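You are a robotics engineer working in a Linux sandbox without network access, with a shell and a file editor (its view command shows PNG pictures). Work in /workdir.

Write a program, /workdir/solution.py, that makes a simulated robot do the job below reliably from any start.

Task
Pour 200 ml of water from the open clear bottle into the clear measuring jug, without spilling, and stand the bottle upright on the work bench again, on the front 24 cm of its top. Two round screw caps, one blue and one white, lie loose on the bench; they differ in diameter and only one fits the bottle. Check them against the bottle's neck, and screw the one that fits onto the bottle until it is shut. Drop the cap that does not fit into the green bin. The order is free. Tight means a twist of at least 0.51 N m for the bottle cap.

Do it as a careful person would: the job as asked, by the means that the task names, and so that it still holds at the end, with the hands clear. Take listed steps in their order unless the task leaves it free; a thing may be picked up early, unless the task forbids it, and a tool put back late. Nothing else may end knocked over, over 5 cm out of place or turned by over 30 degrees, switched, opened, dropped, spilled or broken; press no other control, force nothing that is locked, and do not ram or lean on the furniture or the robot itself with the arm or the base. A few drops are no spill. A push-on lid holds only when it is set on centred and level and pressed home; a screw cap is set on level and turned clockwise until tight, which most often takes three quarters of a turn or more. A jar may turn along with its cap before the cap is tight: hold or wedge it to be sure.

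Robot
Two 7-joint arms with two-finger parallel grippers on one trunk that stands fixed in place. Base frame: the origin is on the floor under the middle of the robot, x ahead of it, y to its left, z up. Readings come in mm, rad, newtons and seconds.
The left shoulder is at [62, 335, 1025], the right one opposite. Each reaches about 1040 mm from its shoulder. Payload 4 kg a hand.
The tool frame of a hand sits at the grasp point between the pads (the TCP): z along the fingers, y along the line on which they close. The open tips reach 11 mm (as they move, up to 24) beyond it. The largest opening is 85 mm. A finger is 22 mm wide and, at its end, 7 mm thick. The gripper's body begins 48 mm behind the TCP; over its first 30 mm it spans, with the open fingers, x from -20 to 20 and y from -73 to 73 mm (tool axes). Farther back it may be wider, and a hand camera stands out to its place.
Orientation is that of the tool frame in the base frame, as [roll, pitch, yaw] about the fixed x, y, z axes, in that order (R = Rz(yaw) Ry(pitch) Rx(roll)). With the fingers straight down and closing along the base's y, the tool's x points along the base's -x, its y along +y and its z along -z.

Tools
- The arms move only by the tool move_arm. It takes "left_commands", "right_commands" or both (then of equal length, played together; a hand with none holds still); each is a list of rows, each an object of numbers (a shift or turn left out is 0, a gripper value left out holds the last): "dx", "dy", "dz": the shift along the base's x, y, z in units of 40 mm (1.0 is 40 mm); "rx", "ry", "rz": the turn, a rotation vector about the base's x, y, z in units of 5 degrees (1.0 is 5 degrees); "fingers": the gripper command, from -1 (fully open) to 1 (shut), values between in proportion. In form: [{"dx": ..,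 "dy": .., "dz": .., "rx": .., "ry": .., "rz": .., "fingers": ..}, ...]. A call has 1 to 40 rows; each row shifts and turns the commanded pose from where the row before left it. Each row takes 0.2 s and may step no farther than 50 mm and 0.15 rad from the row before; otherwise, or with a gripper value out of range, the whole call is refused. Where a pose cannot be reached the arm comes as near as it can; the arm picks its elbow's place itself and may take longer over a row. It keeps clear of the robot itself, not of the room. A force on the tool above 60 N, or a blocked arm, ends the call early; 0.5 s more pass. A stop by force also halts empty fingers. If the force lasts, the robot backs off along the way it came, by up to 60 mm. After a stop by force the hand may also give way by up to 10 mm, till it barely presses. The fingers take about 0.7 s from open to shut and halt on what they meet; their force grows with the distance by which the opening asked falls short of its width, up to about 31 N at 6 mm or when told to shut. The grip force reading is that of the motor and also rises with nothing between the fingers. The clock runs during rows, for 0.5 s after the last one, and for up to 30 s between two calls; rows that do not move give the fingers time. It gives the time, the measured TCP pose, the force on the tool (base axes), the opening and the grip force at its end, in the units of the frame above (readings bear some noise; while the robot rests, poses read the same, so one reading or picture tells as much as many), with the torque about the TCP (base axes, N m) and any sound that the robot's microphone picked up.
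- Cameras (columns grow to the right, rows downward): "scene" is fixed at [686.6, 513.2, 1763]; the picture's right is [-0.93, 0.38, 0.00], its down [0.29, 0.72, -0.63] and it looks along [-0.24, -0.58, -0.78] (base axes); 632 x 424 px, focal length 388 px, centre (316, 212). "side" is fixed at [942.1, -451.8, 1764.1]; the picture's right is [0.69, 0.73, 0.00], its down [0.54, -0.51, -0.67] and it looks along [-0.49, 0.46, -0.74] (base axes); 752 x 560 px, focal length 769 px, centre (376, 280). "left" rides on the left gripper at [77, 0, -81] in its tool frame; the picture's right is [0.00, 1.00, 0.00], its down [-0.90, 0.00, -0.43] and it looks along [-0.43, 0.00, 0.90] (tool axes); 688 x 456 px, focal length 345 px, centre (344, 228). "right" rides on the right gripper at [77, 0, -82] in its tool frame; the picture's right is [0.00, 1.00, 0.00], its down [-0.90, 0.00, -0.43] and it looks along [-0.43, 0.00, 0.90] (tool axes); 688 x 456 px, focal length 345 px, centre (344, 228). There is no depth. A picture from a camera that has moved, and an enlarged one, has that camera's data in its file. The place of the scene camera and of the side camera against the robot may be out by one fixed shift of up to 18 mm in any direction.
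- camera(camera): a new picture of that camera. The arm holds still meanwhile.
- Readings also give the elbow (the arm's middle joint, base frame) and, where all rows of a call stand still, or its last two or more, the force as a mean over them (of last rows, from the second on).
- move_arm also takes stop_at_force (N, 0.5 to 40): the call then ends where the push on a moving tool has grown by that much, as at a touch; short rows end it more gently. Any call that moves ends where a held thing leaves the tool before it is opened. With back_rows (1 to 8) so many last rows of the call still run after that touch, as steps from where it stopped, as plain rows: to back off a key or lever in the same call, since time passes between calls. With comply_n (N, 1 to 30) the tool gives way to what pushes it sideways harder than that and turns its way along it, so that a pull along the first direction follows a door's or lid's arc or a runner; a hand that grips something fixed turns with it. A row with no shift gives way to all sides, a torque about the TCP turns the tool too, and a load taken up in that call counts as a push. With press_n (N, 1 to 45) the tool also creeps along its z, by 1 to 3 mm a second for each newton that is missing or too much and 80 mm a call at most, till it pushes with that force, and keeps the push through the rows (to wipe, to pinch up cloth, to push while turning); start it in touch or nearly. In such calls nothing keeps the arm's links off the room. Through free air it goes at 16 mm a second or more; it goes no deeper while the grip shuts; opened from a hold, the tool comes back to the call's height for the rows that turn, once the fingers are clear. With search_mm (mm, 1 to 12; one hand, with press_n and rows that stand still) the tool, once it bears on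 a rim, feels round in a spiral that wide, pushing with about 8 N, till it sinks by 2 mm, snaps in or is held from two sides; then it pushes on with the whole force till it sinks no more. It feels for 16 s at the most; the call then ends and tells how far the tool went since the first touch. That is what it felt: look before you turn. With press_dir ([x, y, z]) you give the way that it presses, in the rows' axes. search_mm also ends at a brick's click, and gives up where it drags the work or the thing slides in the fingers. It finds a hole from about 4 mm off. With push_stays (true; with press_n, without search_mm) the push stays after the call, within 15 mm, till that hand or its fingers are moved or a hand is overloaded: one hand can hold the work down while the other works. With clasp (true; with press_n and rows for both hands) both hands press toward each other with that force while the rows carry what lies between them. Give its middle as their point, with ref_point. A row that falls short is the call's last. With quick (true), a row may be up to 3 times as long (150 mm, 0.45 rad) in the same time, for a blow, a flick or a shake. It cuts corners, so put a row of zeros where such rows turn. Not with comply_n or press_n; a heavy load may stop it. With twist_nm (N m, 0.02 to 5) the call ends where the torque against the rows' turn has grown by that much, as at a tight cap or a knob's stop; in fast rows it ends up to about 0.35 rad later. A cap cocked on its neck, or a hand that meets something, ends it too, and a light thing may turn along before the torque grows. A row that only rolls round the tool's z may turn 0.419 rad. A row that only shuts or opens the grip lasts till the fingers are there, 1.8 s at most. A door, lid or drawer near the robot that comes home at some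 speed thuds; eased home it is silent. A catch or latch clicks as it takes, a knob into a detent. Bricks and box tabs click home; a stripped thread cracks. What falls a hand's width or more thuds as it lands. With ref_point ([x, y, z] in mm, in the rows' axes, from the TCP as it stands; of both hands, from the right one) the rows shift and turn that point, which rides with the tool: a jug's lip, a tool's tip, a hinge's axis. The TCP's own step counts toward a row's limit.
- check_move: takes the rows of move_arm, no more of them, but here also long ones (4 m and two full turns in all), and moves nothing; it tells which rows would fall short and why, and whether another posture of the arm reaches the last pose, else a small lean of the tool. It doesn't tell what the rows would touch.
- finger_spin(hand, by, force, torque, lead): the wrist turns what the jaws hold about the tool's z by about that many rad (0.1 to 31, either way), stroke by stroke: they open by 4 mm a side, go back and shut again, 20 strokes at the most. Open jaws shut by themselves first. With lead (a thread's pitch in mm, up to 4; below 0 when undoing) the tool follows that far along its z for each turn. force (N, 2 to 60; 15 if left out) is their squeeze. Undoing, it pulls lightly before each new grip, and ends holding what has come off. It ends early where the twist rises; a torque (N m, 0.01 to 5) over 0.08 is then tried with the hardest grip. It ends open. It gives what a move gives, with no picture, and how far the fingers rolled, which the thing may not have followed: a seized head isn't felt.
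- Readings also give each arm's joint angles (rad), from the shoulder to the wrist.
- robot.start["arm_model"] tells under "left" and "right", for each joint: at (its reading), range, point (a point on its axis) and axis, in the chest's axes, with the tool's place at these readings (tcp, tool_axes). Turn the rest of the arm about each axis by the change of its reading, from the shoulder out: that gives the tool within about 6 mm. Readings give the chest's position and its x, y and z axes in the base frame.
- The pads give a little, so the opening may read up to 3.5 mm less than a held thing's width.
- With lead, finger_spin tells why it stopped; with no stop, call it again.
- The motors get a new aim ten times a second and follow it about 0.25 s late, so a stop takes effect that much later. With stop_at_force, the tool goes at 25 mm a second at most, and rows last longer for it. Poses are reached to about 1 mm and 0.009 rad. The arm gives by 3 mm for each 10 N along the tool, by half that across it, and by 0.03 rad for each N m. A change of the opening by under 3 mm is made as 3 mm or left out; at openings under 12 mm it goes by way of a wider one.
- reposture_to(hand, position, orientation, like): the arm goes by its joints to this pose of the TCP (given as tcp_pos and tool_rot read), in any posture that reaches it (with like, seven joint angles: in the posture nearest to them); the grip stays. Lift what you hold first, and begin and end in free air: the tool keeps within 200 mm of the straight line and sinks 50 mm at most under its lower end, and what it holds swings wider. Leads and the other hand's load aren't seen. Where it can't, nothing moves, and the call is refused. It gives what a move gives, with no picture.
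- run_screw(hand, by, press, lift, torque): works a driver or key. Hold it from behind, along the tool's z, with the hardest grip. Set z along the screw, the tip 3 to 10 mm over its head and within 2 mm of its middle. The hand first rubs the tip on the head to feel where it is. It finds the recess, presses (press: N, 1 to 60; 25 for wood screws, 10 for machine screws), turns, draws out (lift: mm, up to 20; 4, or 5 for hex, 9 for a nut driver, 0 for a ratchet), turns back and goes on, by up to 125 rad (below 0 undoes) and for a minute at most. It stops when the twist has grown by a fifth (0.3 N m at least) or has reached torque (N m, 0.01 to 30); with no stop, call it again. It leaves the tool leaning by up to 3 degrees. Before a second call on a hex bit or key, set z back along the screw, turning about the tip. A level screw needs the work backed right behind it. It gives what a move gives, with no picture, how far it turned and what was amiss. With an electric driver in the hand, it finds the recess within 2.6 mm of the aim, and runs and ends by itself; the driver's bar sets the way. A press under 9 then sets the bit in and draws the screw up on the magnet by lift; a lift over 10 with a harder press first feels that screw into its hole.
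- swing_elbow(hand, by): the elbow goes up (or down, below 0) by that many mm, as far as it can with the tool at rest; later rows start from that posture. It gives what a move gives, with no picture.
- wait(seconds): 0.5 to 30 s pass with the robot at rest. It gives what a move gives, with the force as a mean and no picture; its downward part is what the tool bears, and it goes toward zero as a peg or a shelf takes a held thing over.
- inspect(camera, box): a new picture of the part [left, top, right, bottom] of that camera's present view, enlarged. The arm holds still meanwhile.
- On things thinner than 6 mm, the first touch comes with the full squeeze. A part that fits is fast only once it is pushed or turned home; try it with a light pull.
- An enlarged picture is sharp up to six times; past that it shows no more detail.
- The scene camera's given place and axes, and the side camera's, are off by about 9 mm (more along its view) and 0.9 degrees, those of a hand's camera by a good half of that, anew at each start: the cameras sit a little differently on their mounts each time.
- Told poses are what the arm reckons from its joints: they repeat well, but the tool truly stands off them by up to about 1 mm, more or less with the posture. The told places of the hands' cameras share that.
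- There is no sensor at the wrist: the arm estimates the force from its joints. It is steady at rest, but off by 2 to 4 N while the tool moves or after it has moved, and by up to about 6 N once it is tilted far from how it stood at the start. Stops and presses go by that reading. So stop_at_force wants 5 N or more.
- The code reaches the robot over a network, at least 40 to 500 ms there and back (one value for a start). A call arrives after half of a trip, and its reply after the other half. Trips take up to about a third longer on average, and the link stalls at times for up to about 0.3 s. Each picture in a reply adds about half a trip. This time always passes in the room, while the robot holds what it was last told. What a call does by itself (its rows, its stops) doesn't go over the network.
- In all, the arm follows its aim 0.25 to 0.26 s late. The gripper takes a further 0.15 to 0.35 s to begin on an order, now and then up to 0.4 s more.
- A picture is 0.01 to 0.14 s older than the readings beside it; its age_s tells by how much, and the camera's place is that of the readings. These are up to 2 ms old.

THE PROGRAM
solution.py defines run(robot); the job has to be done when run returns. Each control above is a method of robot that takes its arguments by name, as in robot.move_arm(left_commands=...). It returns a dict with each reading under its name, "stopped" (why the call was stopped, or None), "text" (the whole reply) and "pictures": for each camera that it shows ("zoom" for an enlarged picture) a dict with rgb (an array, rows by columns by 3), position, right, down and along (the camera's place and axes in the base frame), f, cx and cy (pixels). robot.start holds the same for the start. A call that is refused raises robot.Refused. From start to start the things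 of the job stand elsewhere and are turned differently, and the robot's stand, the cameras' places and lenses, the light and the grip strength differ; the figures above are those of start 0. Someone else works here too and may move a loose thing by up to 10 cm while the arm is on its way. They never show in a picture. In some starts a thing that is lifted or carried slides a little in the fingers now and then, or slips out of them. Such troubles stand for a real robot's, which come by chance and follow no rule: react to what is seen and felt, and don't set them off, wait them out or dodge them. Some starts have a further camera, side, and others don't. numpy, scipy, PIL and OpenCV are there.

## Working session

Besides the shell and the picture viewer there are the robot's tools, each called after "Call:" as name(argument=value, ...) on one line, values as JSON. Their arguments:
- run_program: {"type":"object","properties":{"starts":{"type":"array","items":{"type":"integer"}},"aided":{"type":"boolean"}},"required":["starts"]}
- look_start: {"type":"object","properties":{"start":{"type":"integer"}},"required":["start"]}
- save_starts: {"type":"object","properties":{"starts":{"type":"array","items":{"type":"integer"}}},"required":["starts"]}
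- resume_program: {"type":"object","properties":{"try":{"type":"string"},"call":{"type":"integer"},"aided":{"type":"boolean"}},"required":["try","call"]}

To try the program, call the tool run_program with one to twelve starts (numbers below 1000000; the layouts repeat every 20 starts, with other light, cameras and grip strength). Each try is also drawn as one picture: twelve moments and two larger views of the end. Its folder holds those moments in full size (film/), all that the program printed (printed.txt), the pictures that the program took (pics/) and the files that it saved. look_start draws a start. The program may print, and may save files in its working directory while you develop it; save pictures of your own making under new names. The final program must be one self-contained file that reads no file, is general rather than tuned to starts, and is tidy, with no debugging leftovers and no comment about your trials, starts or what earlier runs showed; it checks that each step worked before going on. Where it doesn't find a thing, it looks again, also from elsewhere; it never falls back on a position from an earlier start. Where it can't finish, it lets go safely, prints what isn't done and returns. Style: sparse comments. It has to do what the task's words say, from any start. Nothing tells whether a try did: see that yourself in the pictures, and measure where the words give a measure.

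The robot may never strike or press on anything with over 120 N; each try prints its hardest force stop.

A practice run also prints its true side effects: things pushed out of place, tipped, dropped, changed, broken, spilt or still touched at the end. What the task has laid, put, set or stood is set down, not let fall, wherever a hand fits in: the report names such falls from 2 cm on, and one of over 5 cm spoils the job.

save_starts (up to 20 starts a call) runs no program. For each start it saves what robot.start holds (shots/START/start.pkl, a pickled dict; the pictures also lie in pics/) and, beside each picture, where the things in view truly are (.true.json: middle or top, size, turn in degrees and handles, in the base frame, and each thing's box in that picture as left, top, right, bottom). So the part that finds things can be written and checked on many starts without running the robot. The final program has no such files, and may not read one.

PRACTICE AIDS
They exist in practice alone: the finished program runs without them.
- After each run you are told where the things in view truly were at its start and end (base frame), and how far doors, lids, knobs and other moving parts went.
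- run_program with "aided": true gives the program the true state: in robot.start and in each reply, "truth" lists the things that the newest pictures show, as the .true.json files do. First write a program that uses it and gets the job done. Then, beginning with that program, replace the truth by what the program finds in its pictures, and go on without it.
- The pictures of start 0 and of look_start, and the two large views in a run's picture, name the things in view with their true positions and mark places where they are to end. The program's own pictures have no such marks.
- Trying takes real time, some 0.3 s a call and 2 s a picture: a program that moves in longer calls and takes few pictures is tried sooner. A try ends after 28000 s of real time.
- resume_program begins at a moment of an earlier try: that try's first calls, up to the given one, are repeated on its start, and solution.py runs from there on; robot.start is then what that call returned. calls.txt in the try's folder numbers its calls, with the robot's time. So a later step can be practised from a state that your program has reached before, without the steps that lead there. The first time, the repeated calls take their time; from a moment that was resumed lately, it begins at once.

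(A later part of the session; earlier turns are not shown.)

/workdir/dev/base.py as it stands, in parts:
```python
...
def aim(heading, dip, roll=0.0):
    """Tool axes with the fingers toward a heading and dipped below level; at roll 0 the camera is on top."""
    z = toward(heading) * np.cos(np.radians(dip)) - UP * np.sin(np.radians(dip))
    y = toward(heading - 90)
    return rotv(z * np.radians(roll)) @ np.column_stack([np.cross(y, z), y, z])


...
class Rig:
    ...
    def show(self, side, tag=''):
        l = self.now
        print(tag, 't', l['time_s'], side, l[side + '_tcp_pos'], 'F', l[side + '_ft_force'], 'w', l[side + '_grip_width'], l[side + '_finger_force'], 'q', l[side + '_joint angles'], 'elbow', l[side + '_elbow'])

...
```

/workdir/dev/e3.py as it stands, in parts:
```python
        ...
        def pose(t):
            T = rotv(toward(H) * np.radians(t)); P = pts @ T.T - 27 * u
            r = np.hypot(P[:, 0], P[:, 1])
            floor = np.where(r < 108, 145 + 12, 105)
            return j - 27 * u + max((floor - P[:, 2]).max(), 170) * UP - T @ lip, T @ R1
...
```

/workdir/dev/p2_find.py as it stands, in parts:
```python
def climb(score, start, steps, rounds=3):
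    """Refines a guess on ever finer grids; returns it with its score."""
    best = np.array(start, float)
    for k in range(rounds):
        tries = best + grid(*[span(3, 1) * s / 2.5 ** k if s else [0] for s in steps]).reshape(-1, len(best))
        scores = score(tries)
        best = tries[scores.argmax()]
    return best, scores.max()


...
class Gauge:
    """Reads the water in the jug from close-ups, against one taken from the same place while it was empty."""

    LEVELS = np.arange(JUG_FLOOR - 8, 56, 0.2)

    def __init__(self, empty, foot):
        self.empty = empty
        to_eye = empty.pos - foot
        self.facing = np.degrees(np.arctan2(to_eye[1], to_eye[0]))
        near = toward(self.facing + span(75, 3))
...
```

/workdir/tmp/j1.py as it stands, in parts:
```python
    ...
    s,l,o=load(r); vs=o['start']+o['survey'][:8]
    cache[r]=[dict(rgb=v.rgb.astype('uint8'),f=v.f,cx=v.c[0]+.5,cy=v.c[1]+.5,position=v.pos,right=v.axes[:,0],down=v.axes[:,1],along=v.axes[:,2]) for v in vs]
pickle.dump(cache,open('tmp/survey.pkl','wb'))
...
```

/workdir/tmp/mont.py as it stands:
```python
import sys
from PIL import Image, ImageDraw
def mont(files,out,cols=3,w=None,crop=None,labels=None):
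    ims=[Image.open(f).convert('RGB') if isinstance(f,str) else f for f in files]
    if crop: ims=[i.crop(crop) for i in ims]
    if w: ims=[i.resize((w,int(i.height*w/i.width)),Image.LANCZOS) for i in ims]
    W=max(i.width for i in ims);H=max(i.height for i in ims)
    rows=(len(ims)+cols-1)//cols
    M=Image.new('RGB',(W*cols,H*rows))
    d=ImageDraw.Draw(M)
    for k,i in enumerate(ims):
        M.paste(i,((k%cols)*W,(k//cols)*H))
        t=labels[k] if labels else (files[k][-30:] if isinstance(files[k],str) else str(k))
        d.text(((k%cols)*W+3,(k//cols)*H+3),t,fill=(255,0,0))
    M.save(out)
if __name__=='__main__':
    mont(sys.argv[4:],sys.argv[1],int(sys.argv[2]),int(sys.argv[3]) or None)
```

```bash
cd /workdir; mkdir -p old; cp dev/p*_*.py old/
cat > dev/p0_head.py <<'E'
"""Pours 200 ml into the jug, stands the bottle, screws on the cap that fits and bins the other."""
import itertools
from collections import namedtuple
from functools import cached_property

import cv2
import numpy as np
from scipy.ndimage import gaussian_filter1d
from scipy.optimize import least_squares
from scipy.spatial.transform import Rotation as Rot

UP = np.array([0.0, 0.0, 1.0])
FLAT = np.array([1.0, 1.0, 0.0])

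WANTED_ML = 200
TIGHT_NM = 0.7
FRONT_STRIP = 240

# Sizes in mm.
BOTTLE_R, BOTTLE_H, NECK_R, COLLAR_R, COLLAR_Z = 36, 198, 18, 21, 180.5
JUG_H, JUG_FOOT_R, JUG_RIM_R, JUG_WALL, JUG_FLOOR = 145, 50, 60, 2.2, 4
CAP_H = 16
BIN_HALF, BIN_H = np.array([80, 57.5]), 60


class Trouble(Exception):
    pass


def norm(v):
    return np.linalg.norm(v, axis=-1)


def unit(v):
    return v / np.maximum(norm(v), 1e-9)[..., None]


def rotv(v):
    return Rot.from_rotvec(v).as_matrix()


def logv(R):
    return Rot.from_matrix(R).as_rotvec()


def toward(heading):
    a = np.radians(heading)
    return np.stack([np.cos(a), np.sin(a), 0 * a], -1)


def bearing(v):
    return np.degrees(np.arctan2(v[1], v[0]))


def turned(degrees, axis=UP):
    return rotv(np.radians(degrees) * axis)


def aim(heading, dip, roll=0):
    """Tool axes with the fingers toward a heading and dipped below level; at roll 0 the camera is on top."""
    z = toward(heading) * np.cos(np.radians(dip)) - UP * np.sin(np.radians(dip))
    y = toward(heading - 90)
    return turned(roll, z) @ np.column_stack([np.cross(y, z), y, z])


def circle(r, z, n=48):
    return r * toward(np.arange(n) * 360 / n) + z * UP


def grid(*axes):
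    return np.stack(np.meshgrid(*axes, indexing='ij'), -1)


def span(half, step):
    return np.arange(-round(half / step), round(half / step) + 1) * step


def jug_radius(z):
    return JUG_FOOT_R + (JUG_RIM_R - JUG_FOOT_R) * z / JUG_H


class Pose(namedtuple('Pose', 'p R')):
    def __matmul__(self, other):
        return Pose(self.place(other.p), self.R @ other.R)

    @property
    def inverse(self):
        return Pose(-self.p @ self.R, self.R.T)

    def place(self, points):
        return self.p + points @ self.R.T

    def shifted(self, by):
        return Pose(self.p + by, self.R)

    def back(self, mm):
        return self.shifted(-mm * self.R[:, 2])

    def step_to(self, other):
        return other.p - self.p, logv(other.R @ self.R.T)

    def line_to(self, other, mm):
        """Even steps of at most mm that end at the other pose."""
        shift, turn = self.step_to(other)
        count = int(norm(shift) / mm) + 1
        return [Pose(self.p + shift * k / count, rotv(turn * k / count) @ self.R) for k in range(1, count + 1)]
E
cat > dev/p1_view.py <<'E'


# ---------------------------------------------------------------- pictures

def sample(image, uv):
    """The image's values at these pixels; zero outside it."""
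    flat = uv.reshape(-1, 2).astype(np.float32)
    padded = np.resize(flat, (len(flat) // 1024 + 1, 1024, 2))
    out = cv2.remap(image, padded, None, cv2.INTER_LINEAR)
    return out.reshape(-1, *image.shape[2:])[:len(flat)].reshape(uv.shape[:-1] + image.shape[2:])


def blur(image, sigma):
    return cv2.GaussianBlur(np.float32(image), (0, 0), sigma)


def camera_pose(picture):
    axes = np.column_stack([picture['right'], picture['down'], picture['along']])
    return Pose(np.array(picture['position'], float), Rot.from_matrix(axes).as_matrix())


class View:
    """A picture with its lens and the pose of its camera."""

    def __init__(self, picture, eye):
        self.picture, self.eye = picture, eye
        self.rgb = np.float32(picture['rgb'])
        self.f, self.centre = picture['f'], np.array([picture['cx'], picture['cy']]) - 0.5

    def within(self, frame):
        return View(self.picture, frame.inverse @ self.eye)

    def project(self, P):
        q = (P - self.eye.p) @ self.eye.R
        return self.centre + self.f * q[..., :2] / np.maximum(q[..., 2:], 1e-3)

    def shows(self, P):
        uv = self.project(P)
        return ((uv > 1) & (uv < np.array(self.rgb.shape[1::-1]) - 2)).all(-1)

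    def shows_lit(self, P):
        """Whether the points are in the picture and not behind anything as dark as the fingers."""
        return sample(self.rgb, self.project(P)).max(-1) > 85

    def box_round(self, P):
        uv = self.project(P)
        return np.r_[np.maximum(uv.min(0) - 6, 0), np.minimum(uv.max(0) + 6, self.rgb.shape[1::-1])]

    @cached_property
    def grain(self):
        """Direction of the edge at each pixel, as a doubled angle; faint edges count almost like strong ones."""
        smooth = blur(np.log(self.rgb + 12), 0.9)
        gy, gx = np.gradient(smooth, axis=(0, 1))
        power = (gx * gx + gy * gy).sum(2)
        field = np.dstack([(gx * gx - gy * gy).sum(2), (2 * gx * gy).sum(2)])
        return blur(field / (power + max(4 * np.percentile(power, 30), 6e-5))[..., None], 1.0)

    def tint(self, channel, others):
        own, rest = self.rgb[..., channel], self.rgb[..., others].max(2)
        tint = blur((own - rest) / (own + rest + 20), 0.7)
        return tint - np.median(tint[self.rgb.sum(2) >= np.percentile(self.rgb.sum(2), 60)])

    @cached_property
    def blue(self):
        return np.clip(self.tint(2, [0]) / 0.15, 0, 1)

    @cached_property
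    def green(self):
        return np.clip(self.tint(1, [0, 2]) / 0.06 - 0.7, 0, 1)

    @cached_property
    def white(self):
        return np.log(self.rgb.min(2) + 12) / 0.16

    def along(self, curve):
        """How well edges run along a curve [..., point, 3], at each of its points, from -1 to 1."""
        uv = self.project(curve)
        tx, ty = np.moveaxis(unit(np.gradient(uv, axis=-2)), -1, 0)
        field = sample(self.grain, uv)
        return field[..., 0] * (ty * ty - tx * tx) - field[..., 1] * 2 * tx * ty

    def edges_near(self, image, P, across, reach):
        """Steepest rise of the image within reach (px) of each point: its pixel, the way across, its slope."""
        uv = self.project(P)
        t = unit(self.project(P + 0.1 * across[0]) - uv)
        n = t[:, ::-1] * [1, -1]
        n *= np.sign(((self.project(P + 0.1 * across[1]) - uv) * n).sum(1))[:, None]
        steps = span(reach, 0.1)
        q = uv[:, None] + n[:, None] * steps[:, None]
        rise = sample(image, q + 0.8 * n[:, None]) - sample(image, q - 0.8 * n[:, None])
        rise = rise if rise.ndim == 2 else norm(rise)
        top = np.maximum(rise - 0.8 * rise.max(1, keepdims=True), 1e-9)
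        return uv + n * (top @ steps / top.sum(1))[:, None], n, rise.max(1) * self.shows(P)


def pad_edges():
    """Points on the edges of the open finger pads (tool axes), with the way along and toward the bright side."""
    lines = [((-11, 42.6, -18), (-11, 42.6, 6), (-1, 0, 0)), ((-7, 42.6, 11), (7, 42.6, 11), (0, 0, 1)),
             ((11, 45, 7.47), (11, 48, 7.47), (0, 0, 1)), ((11, 44, -24), (11, 44, 5), (0, 1, 0)),
             ((11, 45, -26.44), (11, 48, -26.44), (0, 0, 1)), ((11, 49.07, -24), (11, 49.07, -8), (0, -1, 0))]
    rows = [(P, unit(b - a), bright) for a, b, bright in np.array(lines)
            for P in np.linspace(a, b, max(5, int(norm(b - a) / 1.5)))]
    return np.moveaxis(np.concatenate([rows, np.multiply(rows, [1, -1, 1])]), 1, 0)


def mount_error(views, mount):
    """How a hand camera sits off its told mount, from the open finger pads that all its pictures show."""
    view = View(dict(views[0].picture, rgb=np.mean([v.rgb for v in views], 0)), mount)
    grey = view.rgb.mean(2)
    P, *across = pad_edges()
    n = view.edges_near(grey, P, across, 1)[1]
    shifts = grid(span(12, 0.8), span(12, 0.8), span(18, 1.2)).reshape(-1, 3)
    uv = view.project(P - (shifts @ mount.R.T)[:, None])
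    rise = sample(blur(grey, 1.5), uv + 1.5 * n) - sample(blur(grey, 1.5), uv - 1.5 * n)
    x = np.r_[shifts[np.clip(rise, -15, 15).sum(1).argmax()], 0, 0, 0, 0]

    def moved(x):
        view.eye = mount @ Pose(x[:3], rotv(x[3:6]))
        return view

    def misses(x):
        off = ((moved(x).project(P) - seen) * n).sum(1) + x[6] * np.clip(slope / 30, 0, 1)
        return np.r_[off * np.clip(slope / 8, 0, 1), x[3:6] / 0.03, x[6]]

    for reach in (4, 2.5, 2, 2):
        seen, n, slope = moved(x).edges_near(blur(grey, 0.7), P, across, reach)
        x = least_squares(misses, x, loss='cauchy', f_scale=0.25, x_scale=[1] * 3 + [0.01] * 3 + [1]).x
    if np.median(abs(misses(x))) > 0.5:
        raise Trouble('a hand camera does not show the fingers where they should be')
    return Pose(x[:3], rotv(x[3:6]))


def outline_score(views, curves):
    return sum(v.along(curves).mean(-1) for v in views)


def climb(score, start, steps, rounds=3):
    """Refines a guess on ever finer grids; returns it with its score."""
    best = np.array(start, float)
    for k in range(rounds):
        tries = best + grid(*[span(3, 1) * s / 2.5 ** k if s else [0] for s in steps]).reshape(-1, len(best))
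        scores = score(tries)
        best = tries[scores.argmax()]
    return best, scores.max()


def area(centre, half, step):
    half = np.broadcast_to(half, 2)
    return centre + grid(span(half[0], step), span(half[1], step), [0]).reshape(-1, 3)


def fit_disc(views, top, r, free):
    """Fits a circle [x, y, z, r, tilt about x, about y] to the edges near it; free lists what may change."""
    x = np.r_[top, r, 0, 0]
    out = circle(1, 0, 72)

    def misses(values):
        x[free] = values
        rim = Pose(x[:3], rotv([*x[4:], 0])).place(x[3] * out)
        return np.concatenate([((v.project(rim) - uv) * n).sum(1) * np.clip(slope / 12, 0, 1)
                               for v, (uv, n, slope) in zip(views, seen)])

    for reach in (2.5, 1.2, 0.8):
        rim = Pose(x[:3], rotv([*x[4:], 0])).place(x[3] * out)
        seen = [v.edges_near(blur(v.rgb, 0.7), rim, (np.cross(UP, out), out),
                             max(reach * v.f / norm(v.eye.p - x[:3]), 1.5)) for v in views]
        x[free] = least_squares(misses, x[free], loss='cauchy', f_scale=0.4, x_scale='jac').x
    return Pose(x[:3], rotv([*x[4:], 0])), x[3]
E
cat > dev/p2_things.py <<'E'


# ---------------------------------------------------------------- the things on the bench

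class Thing:
    """Something that stands on the bench with its foot there.

    MARKS are the points that a picture must show, LEAST is the lowest score of a picture that does,
    and POSTS make up the body: (offset along the yaw, heights, radii).
    """

    foot, yaw = None, 0.0

    def __init__(self, name):
        self.name = name

    def gap(self, P):
        gaps = []
        for offset, heights, radii in self.POSTS:
            q = P - self.foot - offset * toward(self.yaw)
            gaps.append(corner_gap(norm(q[..., :2]) - np.interp(q[..., 2], heights, radii), q[..., 2] - heights[-1]))
        return np.min(gaps, 0)

    def marks(self):
        return Pose(self.foot, turned(self.yaw)).place(self.MARKS)

    def refine(self, views, foot):
        return climb(lambda feet: self.score(views, feet), foot, (1.5, 1.5, 0))

    def search(self, views, places):
        """Moves the thing to the place where the views show it best, if they show it at all."""
        scores = np.concatenate([self.score(views, part) for part in np.array_split(places, len(places) // 3000 + 1)])
        foot, score = self.refine(views, places[scores.argmax()])
        if score < self.LEAST * max(sum(v.shows(foot + self.MARKS).mean() for v in views), 2):
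            return False
        self.foot = foot
        return True


def corner_gap(a, b):
    return np.hypot(np.maximum(a, 0), np.maximum(b, 0)) + np.minimum(np.maximum(a, b), 0)


class Bottle(Thing):
    POSTS = [(0, (0, 133, 177, BOTTLE_H + 6), (BOTTLE_R, BOTTLE_R, COLLAR_R, COLLAR_R))]
    MARKS = circle(COLLAR_R - 1.8, COLLAR_Z, 24)
    SKIN = np.concatenate([circle(np.interp(z, *POSTS[0][1:]), z, 16) for POSTS in [POSTS]
                           for z in np.linspace(0, BOTTLE_H, 16)])
    LEAST = 0.13

    def score(self, views, feet):
        """How much the thin blue collar stands out."""
        ring = feet[:, None] + self.MARKS
        total = 0
        for v in views:
            uv = v.project(ring)
            across = unit(np.gradient(uv, axis=-2))[..., ::-1] * [1, -1] * (v.f / norm(ring - v.eye.p))[..., None]
            blue = [sample(v.blue, uv + across * mm) for mm in (-5.5, -0.7, 0.7, 5.5)]
            total = total + np.maximum((blue[1] + blue[2]) / 2 - np.maximum(blue[0], blue[3]), -0.2).mean(-1)
        return total


class Jug(Thing):
    """Its yaw points to the handle."""

    POSTS = [(0, (0, JUG_H), (JUG_FOOT_R, JUG_RIM_R)), (-54, (110, JUG_H), (5, 19)),
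             (70, (0, 140), (15, 15)), (90, (0, 140), (15, 15))]
    MARKS = np.concatenate([circle(JUG_RIM_R, JUG_H, 16), circle(JUG_FOOT_R, 0, 16)])
    LEAST = 0.2

    def score(self, views, feet):
        rim = outline_score(views, feet[:, None] + circle(JUG_RIM_R - 1, JUG_H, 32))
        floor = outline_score(views, feet[:, None] + circle(jug_radius(JUG_FLOOR) - JUG_WALL, JUG_FLOOR, 32))
        heights = np.linspace(10, JUG_H - 10, 8)[:, None]
        flanks = 0
        for v, sign in itertools.product(views, (1, -1)):
            to_eye = (v.eye.p - feet) * FLAT
            cos = (jug_radius(v.eye.p[2] - feet[:, 2]) / norm(to_eye))[:, None]
            out = unit(to_eye) * cos + sign * np.cross(UP, unit(to_eye)) * np.sqrt(np.maximum(1 - cos ** 2, 0))
            line = feet[:, None] + out[:, None] * jug_radius(heights) + heights * UP
            flanks = flanks + v.along(line).mean(-1) * (cos[:, 0] < 0.9)
        return (rim + floor + flanks / 2) / 3

    def search(self, views, places):
        if not super().search(views, places):
            return False
        handle_and_spout = [((64, 10, 133), (86, 10, 133)), ((95, 10, 45), (95, 10, 120)),
                            ((-54, 24, JUG_H), (-68, 7, JUG_H))]
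        lines = np.array([np.linspace(*ends, 8) * [1, side, 1] for ends in handle_and_spout for side in (1, -1)])
        self.yaw = max(range(0, 360, 2), key=lambda yaw: outline_score(views, self.foot + lines @ turned(yaw).T).sum())
        return True


class Cap(Thing):
    POSTS = [(0, (0, CAP_H), (25, 25))]
    MARKS = circle(24, CAP_H, 16)
    LEAST = 0.35

    def __init__(self, colour):
        super().__init__(colour + ' cap')
        self.colour, self.radii = colour, (20.5, 23.5)

    def score(self, views, feet):
        top = feet[:, None] + CAP_H * UP
        total = 0
        for v in views:
            inside, outside = (np.sort(sample(getattr(v, self.colour), v.project(top + circle(r, 0, 12))))
                               for r in (14, 34))
            rim = np.max([v.along(top + circle(r, 0, 24)).mean(-1) for r in self.radii], 0)
            total = total + rim * np.clip(2 * (inside[:, 2] - outside[:, 6]), 0, 1)
        return total

    def measure(self, views):
        """Measures the radius and returns the height of what the cap lies on."""
        top, r = fit_disc(views, self.foot + CAP_H * UP, 22, [0, 1, 2, 3])
        self.radii = (r,)
        return top.p[2] - CAP_H


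class Bin(Thing):
    CORNERS = np.array([[1, 1, 1], [-1, 1, 1], [-1, -1, 1], [1, -1, 1]]) * np.r_[BIN_HALF - 1, BIN_H]
    RIM = np.linspace(CORNERS, np.roll(CORNERS, 1, 0), 12, axis=1)[:, 1:-1]
    MARKS = RIM.reshape(-1, 3) * [0.9, 0.88, 1]
    LEAST = 0.25

    def from_wall(self, P):
        """Level distance from the wall; below zero inside."""
        q = abs(((P - self.foot) @ turned(self.yaw))[..., :2]) - (BIN_HALF - 2)
        return corner_gap(q[..., 0], q[..., 1])

    def gap(self, P):
        return corner_gap(abs(self.from_wall(P)) - 2, P[..., 2] - self.foot[2] - BIN_H)

    def score(self, views, feet):
        rim, inside = self.RIM @ turned(self.yaw).T, self.MARKS @ turned(self.yaw).T
        return sum(v.along(feet[:, None, None] + rim).mean((1, 2))
                   * sample(v.green, v.project(feet[:, None] + inside)).mean(1) for v in views)

    def search(self, views, places):
        tops = places + BIN_H * UP
        showing = sum(v.shows_lit(tops) for v in views)
        green = sum(sample(v.green, v.project(tops)) for v in views) > 0.7 * np.maximum(showing, 1)
        rows = len(np.unique(places[:, 0]))
        count, labels = cv2.connectedComponents(np.uint8(green).reshape(rows, -1))
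        if count < 2:
            return False
        patch = places[labels.ravel() == np.bincount(labels.ravel())[1:].argmax() + 1]
        centre, size, angle = cv2.minAreaRect(np.float32(patch[:, :2]))
        before, tries = self.yaw, []
        for self.yaw in angle + 90 * (size[0] < size[1]) + span(8, 2):
            foot, score = self.refine(views, np.r_[centre, patch[0, 2]])
            tries.append((score, self.yaw, tuple(foot)))
        score, yaw, foot = max(tries)
        if score < self.LEAST * 2:
            self.yaw = before
            return False
        self.foot, self.yaw = np.array(foot), yaw
        return True


class Bench:
    """The bench and what is known of the things on it."""

    def __init__(self, middle):
        self.middle, self.edge = middle, None
        self.bottle, self.jug, self.bin = Bottle('bottle'), Jug('jug'), Bin('green bin')
        self.caps = [Cap('blue'), Cap('white')]
        self.things = [self.bottle, self.jug, self.bin, *self.caps]

    @property
    def z(self):
        return self.middle[2]

    @property
    def standing(self):
        return [thing for thing in self.things if thing.foot is not None]

    @property
    def ceiling(self):
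        """Height over which nothing stands."""
        return self.z + (JUG_H if self.bottle.foot is None else BOTTLE_H + 6) + 18

    def places(self):
        return area(self.middle, (280, 540), 3)

    def measure(self, views):
        self.middle[2] = np.mean([cap.measure(views) for cap in self.caps])
        for thing in self.things:
            thing.foot = thing.refine(views, np.r_[thing.foot[:2], self.z])[0]
        xs = np.arange(200, min(thing.foot[0] for thing in self.things))
        self.edge = xs[outline_score(views, grid(xs, span(300, 10), [self.z])[:, :, 0]).argmax()]

    def gap(self, P, skip=None):
        """Least distance of the points from the things, and from the equipment behind the front strip."""
        behind, up = P[:, 0] - self.edge, P[:, 2] - self.z
        low_gear = corner_gap(FRONT_STRIP + 25 - behind, up - np.where(self.bin.from_wall(P) < 90, BIN_H, 100))
        gaps = [low_gear[self.bin.from_wall(P) > 0], corner_gap(440 - behind, 200 - up)]
        return np.concatenate(gaps + [thing.gap(P) for thing in self.standing if thing is not skip]).min()

    def share_shown(self, view, thing):
        marks = thing.marks()
        rays = np.linspace(marks, view.eye.p, 40)[1:]
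        hidden = [(other.gap(rays) < 2).any(0) for other in self.standing if other not in (thing, self.jug)]
        return (view.shows_lit(marks) & ~np.any(hidden, 0)).mean()

    def missed(self, view, target, trusted=()):
        """The target, or a thing near it, if the view should show it in its place and does not."""
        for thing in sorted(self.standing, key=lambda thing: thing is not target):
            share = self.share_shown(view, thing)
            expected = share > 0.8 and norm(thing.foot - target.foot) < 300 and thing not in trusted
            if thing is target or expected:
                if thing.refine([view], thing.foot)[1] < thing.LEAST * max(share, 0.6):
                    return thing
        return None


def millilitres(level):
    r0, r1 = jug_radius(JUG_FLOOR) - JUG_WALL, jug_radius(level) - JUG_WALL
    return np.pi / 3000 * (level - JUG_FLOOR) * (r0 * r0 + r0 * r1 + r1 * r1)


class Gauge:
    """Reads the water in the jug from close-ups, against one taken from the same place while it was empty."""

    LEVELS = np.arange(JUG_FLOOR - 8, 56, 0.2)

    def __init__(self, empty, foot):
        self.empty = empty
        to_eye = empty.eye.p - foot
        self.facing = bearing(to_eye)
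        near = toward(self.facing + span(75, 3))
        sides = toward(self.facing + np.array([[1], [-1]]) * np.degrees(np.arccos(55 / norm(to_eye[:2]))))
        heights = np.linspace(8, 45, 20)[:, None]
        curves = [(circle(jug_radius(JUG_FLOOR) - JUG_WALL, JUG_FLOOR, 96), 2), (near * (JUG_FOOT_R - 0.5) + 0.4 * UP, 1)]
        curves += [(out * (jug_radius(heights) + dr) + heights * UP, 0.3) for out in sides for dr in (0.3, -JUG_WALL)]

        def score(feet):
            return sum(empty.along(feet[:, None] + curve).mean(-1) * weight for curve, weight in curves) / 4.2

        places = np.concatenate([area(foot + dz * UP, 7, 0.4) for dz in (-1.5, 0, 1.5)])
        self.foot, self.fit = climb(score, places[score(places).argmax()], (0.6, 0.6, 0.3))

    def wall(self, angles):
        radii = jug_radius(self.LEVELS) - JUG_WALL
        return self.foot + toward(self.facing + angles) * radii[:, None, None] + self.LEVELS[:, None, None] * UP

    def read(self, view):
        """Millilitres up to the level where a new edge runs round the wall and the changed part of it ends."""
        change = blur(np.log(view.rgb + 12) - np.log(self.empty.rgb + 12), 1.3)
        change = abs(change - np.median(change, (0, 1))).max(2)
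        change = np.clip(change / max(3 * np.percentile(change, 35), 0.02) - 0.6, 0, 1)
        changed = sample(change, view.project(self.wall(180 + span(60, 1)))).mean(1)
        ring = self.wall(span(180, 2))
        edge = (view.along(ring) - 0.7 * np.maximum(self.empty.along(ring), 0)).mean(1)
        score = gaussian_filter1d(edge, 4) - 7 * gaussian_filter1d(changed, 6, order=1)
        if score.max() < 0.05:
            return 0.0
        top = np.maximum(score - 0.7 * score.max(), 0) * (abs(self.LEVELS - self.LEVELS[score.argmax()]) < 4)
        return max(millilitres(top @ self.LEVELS / top.sum()), 0.0)
E
rm dev/p2_find.py
cat > tmp/lg3.py <<'E'
import pickle,sys,glob,time,os,json
sys.path.insert(0,'/workdir/tmp')
from mont import mont
from PIL import Image
for f in sorted(glob.glob('/workdir/dev/p[0-8]_*.py')): exec(compile(open(f).read(),f,'exec'))
np.set_printoptions(precision=2,suppress=True,linewidth=220)
NAME={'bottle':'water bottle','jug':'measuring jug','green bin':'passed bin','blue cap':'bottle cap','white cap':'canister cap'}
def truth(k):
    T={}
    for f in glob.glob(f'/workdir/shots/{k%20}/pics/*.true.json'):
        d=json.load(open(f))
        for t in (d if isinstance(d,list) else d.get('things',d)): T[t['name']]=t
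    return T
def foot_of(T,name):
    t=T[NAME[name]]; return np.r_[t['centre'][:2],880]-(14.5*toward(t['yaw']) if name=='jug' else 0)
def im(v,flip=False):
    a=v.rgb if hasattr(v,'rgb') else v
    return Image.fromarray(np.ascontiguousarray(np.clip(a[::-1,::-1] if flip else a,0,255).astype('uint8')))
def draw(v,curves,scale=1,flip=False,box=None,col=(255,0,0)):
    a=np.clip(v.rgb,0,255).astype('uint8'); o=np.zeros(2)
    if box is not None: box=np.array(box).astype(int); a=a[box[1]:box[3],box[0]:box[2]]; o=np.array(box[:2])
    a=cv2.resize(a,None,fx=scale,fy=scale,interpolation=cv2.INTER_CUBIC)
    for c in curves:
        for u in (v.project(c).reshape(-1,2)+.5-o)*scale-.5:
            if abs(u).max()<1e4: cv2.circle(a,tuple(np.round(u).astype(int).tolist()),1,col,-1)
    return im(a,flip)
def load(run):
    """views (with .tag .side .truth .now) and calls of a logged run"""
    d=pickle.load(open(glob.glob(f'/workdir/runs/{run}/log.pkl')[0],'rb')); vs=[]
    for e in d['views']:
        v=View(e['picture'],Pose(*e['eye'])); v.tag,v.side,v.truth,v.now,v.zoom=e['tag'],e['side'],e['truth'],e['now'],e['zoom']; vs.append(v)
    return vs,d['calls']
E
cat > tmp/j5.py <<'E'
exec(open('tmp/lg3.py').read())
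cache=pickle.load(open('tmp/survey.pkl','rb'))
for r,pics in list(cache.items())[::2]:
    vs=[View(p,camera_pose(p)) for p in pics]; T=truth(int(r[9:])); B=Bench(np.array([600,-30,880.])); t0=time.time()
    ok=[t.search(vs,B.places()) for t in B.things]; B.measure(vs)
    print(r,ok,round(time.time()-t0,1),B.z.round(1),B.edge,[(t.foot-foot_of(T,t.name))[:2].round(1).tolist() for t in B.things],round(B.jug.yaw-T['measuring jug']['yaw'])%360,round(B.bin.yaw-T['passed bin']['yaw'])%180,[round(c.radii[0],1) for c in B.caps])
    for t in B.things:
        print('   ',t.name,' '.join(f"{t.refine([v],t.foot)[1]:.2f}/{B.share_shown(v,t):.1f}/{max(t.refine([v],t.foot+d)[1] for d in circle(45,0,6)):.2f}" for v in vs if B.share_shown(v,t)>.3))
E
python3 tmp/j5.py
```

```text
004_start1 [True, True, True, True, True] 15.1 880.8 426.0 [[-0.2, -0.5], [-0.8, -0.2], [-0.8, -0.8], [-0.5, -0.9], [-0.3, -0.5]] 359 0 [np.float64(20.7), np.float64(24.0)]
    bottle 0.48/1.0/0.07 0.37/0.7/0.09 0.39/0.5/0.07 0.71/1.0/0.07 0.79/1.0/0.07
    jug 0.24/0.6/0.17 0.37/0.9/0.26 0.41/0.9/0.19 0.47/1.0/0.14 0.61/0.9/0.14 0.18/0.3/0.11 0.59/0.9/0.15
    green bin 0.95/1.0/0.68 0.95/0.9/0.69 0.46/0.7/0.40 0.94/1.0/0.60 0.95/0.8/0.25 0.93/1.0/0.37 0.23/0.5/0.12
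    blue cap 0.93/1.0/0.01 0.89/1.0/0.00 0.95/1.0/0.00 0.88/1.0/0.01 0.96/1.0/0.00 0.92/0.9/0.00 0.83/0.9/0.00 0.89/1.0/0.00 0.72/0.9/0.00
    white cap 0.95/1.0/0.00 0.91/1.0/0.00 0.95/1.0/0.01 0.93/1.0/0.00 0.93/1.0/0.04 0.88/1.0/0.05 0.86/1.0/0.04 0.92/1.0/0.00 0.89/1.0/0.01
004_start3 [True, True, True, True, True] 14.6 881.0 376.0 [[-0.6, 0.6], [-0.0, 1.5], [-1.5, 0.4], [-0.8, 0.9], [-0.8, 0.9]] 1 0 [np.float64(20.5), np.float64(23.8)]
    bottle 0.66/1.0/0.10 0.57/1.0/0.07 0.67/1.0/0.11
    jug 0.34/0.6/0.16 0.45/0.7/0.09 0.50/0.9/0.09 0.63/1.0/0.07 0.61/1.0/0.09 0.24/0.3/0.12 0.60/1.0/0.17
    green bin 0.89/1.0/0.64 0.90/1.0/0.60 0.72/0.8/0.22 0.95/0.8/0.22 0.96/0.9/0.26 0.22/0.3/0.16 0.95/1.0/0.43
    blue cap 0.93/1.0/0.00 0.87/1.0/0.01 0.95/1.0/0.00 0.79/0.7/0.00 0.93/1.0/0.00 0.90/0.8/0.00 0.48/0.4/0.01 0.89/1.0/0.00
    white cap 0.92/1.0/0.00 0.86/1.0/0.00 0.85/0.8/0.00 0.87/1.0/0.00 0.00/0.6/0.16 0.00/0.3/0.03 0.82/1.0/0.00
005_start0 [True, True, True, True, True] 14.0 879.1 376.0 [[-0.2, -0.0], [-1.0, 0.5], [-1.3, -2.0], [-1.1, -1.0], [-0.9, -0.6]] 0 1 [np.float64(20.6), np.float64(24.0)]
    bottle 0.42/0.7/0.02 0.21/0.6/0.01 0.63/1.0/0.07 0.49/1.0/0.06 0.74/1.0/0.09 0.57/1.0/0.07 0.20/0.3/0.01
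    jug 0.29/0.7/0.15 0.41/0.9/0.19 0.43/0.8/0.24 0.48/1.0/0.14 0.58/1.0/0.09 0.35/0.5/0.21 0.68/1.0/0.22 0.21/0.4/0.07 0.53/1.0/0.15
    green bin 0.88/1.0/0.51 0.21/0.3/0.08 0.62/0.9/0.34 0.23/0.5/0.15 0.93/0.9/0.16 0.94/0.8/0.23 0.92/0.9/0.18
    blue cap 0.92/1.0/0.00 0.90/1.0/0.01 0.93/1.0/0.00 0.87/1.0/0.00 0.91/1.0/0.00 0.87/0.9/0.00 0.70/0.6/0.00 0.88/1.0/0.00 0.70/1.0/0.00
    white cap 0.91/1.0/0.00 0.96/1.0/0.00 0.90/1.0/0.00 0.96/1.0/0.00 0.69/0.5/0.00 0.65/0.8/0.02 0.86/1.0/0.00 0.89/1.0/0.00
005_start2 [True, True, True, True, True] 13.4 878.8 377.0 [[2.0, -0.9], [0.7, -1.5], [1.7, -1.4], [0.9, -0.8], [0.6, -0.6]] 1 0 [np.float64(20.7), np.float64(24.0)]
    bottle 0.29/1.0/0.10 0.42/1.0/0.12 0.37/1.0/0.04 0.66/1.0/0.09 0.82/1.0/0.10 0.44/0.5/0.11
    jug 0.52/0.9/0.23 0.46/0.9/0.17 0.56/1.0/0.24 0.51/1.0/0.20 0.44/1.0/0.13 0.47/0.6/0.17 0.70/1.0/0.13 0.44/0.7/0.15 0.70/1.0/0.12
    green bin 0.92/1.0/0.73 0.50/0.8/0.45 0.20/0.4/0.09 0.93/0.9/0.43 0.94/0.8/0.22 0.68/0.9/0.34
    blue cap 0.92/1.0/0.00 0.89/1.0/0.00 0.94/1.0/0.00 0.87/1.0/0.00 0.90/1.0/0.00 0.87/0.8/0.00 0.83/0.9/0.00 0.90/1.0/0.00 0.71/1.0/0.00
    white cap 0.88/1.0/0.01 0.92/1.0/0.00 0.86/1.0/0.00 0.92/1.0/0.02 0.61/0.7/0.00 0.58/0.8/0.10 0.85/1.0/0.00 0.84/1.0/0.02
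005_start5 [True, True, True, True, True] 13.8 880.0 377.0 [[-0.2, -0.3], [0.1, 0.1], [-2.3, -2.4], [-0.2, -0.3], [-0.2, 0.2]] 0 0 [np.float64(20.7), np.float64(23.9)]
    bottle 0.23/0.4/0.11 0.37/0.9/0.07 0.48/1.0/0.10 0.32/0.8/0.01 0.75/1.0/0.14 0.75/1.0/0.08 0.31/0.5/0.03 0.31/0.5/0.09
    jug 0.34/0.8/0.21 0.55/1.0/0.24 0.44/0.9/0.34 0.53/1.0/0.17 0.61/1.0/0.07 0.32/0.5/0.18 0.72/1.0/0.11 0.22/0.5/0.08 0.60/1.0/0.11
    green bin 0.91/1.0/0.64 0.06/0.4/0.04 0.42/0.8/0.26 0.45/0.6/0.16 0.96/0.8/0.22 0.96/0.8/0.28 0.39/0.7/0.15
    blue cap 0.94/1.0/0.00 0.88/1.0/0.01 0.95/1.0/0.00 0.00/0.6/0.01 0.92/1.0/0.00 0.87/0.9/0.00 0.61/0.6/0.00 0.94/1.0/0.00 0.70/1.0/0.00
    white cap 0.96/1.0/0.00 0.90/1.0/0.00 0.96/1.0/0.00 0.90/1.0/0.00 0.82/0.8/0.02 0.00/0.6/0.02 0.94/1.0/0.00 0.80/1.0/0.01
006_start0 [True, True, True, True, True] 13.3 879.1 376.0 [[-0.4, -0.3], [-0.6, 0.3], [-1.2, -2.0], [-1.1, -1.0], [-1.0, -1.7]] 0 179 [np.float64(20.5), np.float64(24.1)]
    bottle 0.42/0.7/0.02 0.21/0.6/0.01 0.64/1.0/0.06 0.49/1.0/0.01 0.76/1.0/0.10 0.56/1.0/0.07
    jug 0.29/0.7/0.15 0.41/0.9/0.19 0.42/0.8/0.25 0.49/1.0/0.13 0.58/1.0/0.10 0.35/0.5/0.21 0.67/1.0/0.22 0.22/0.3/0.07 0.54/1.0/0.14
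    green bin 0.87/1.0/0.51 0.21/0.3/0.10 0.62/0.9/0.35 0.28/0.5/0.15 0.94/0.9/0.15 0.94/0.8/0.26 0.94/0.9/0.21
    blue cap 0.92/1.0/0.00 0.90/1.0/0.01 0.93/1.0/0.00 0.87/1.0/0.00 0.89/1.0/0.00 0.86/0.9/0.00 0.71/0.6/0.00 0.87/1.0/0.00 0.68/1.0/0.01
    white cap 0.91/1.0/0.00 0.96/1.0/0.00 0.91/1.0/0.00 0.96/1.0/0.00 0.71/0.6/0.00 0.61/0.8/0.03 0.85/1.0/0.00 0.89/1.0/0.00
```

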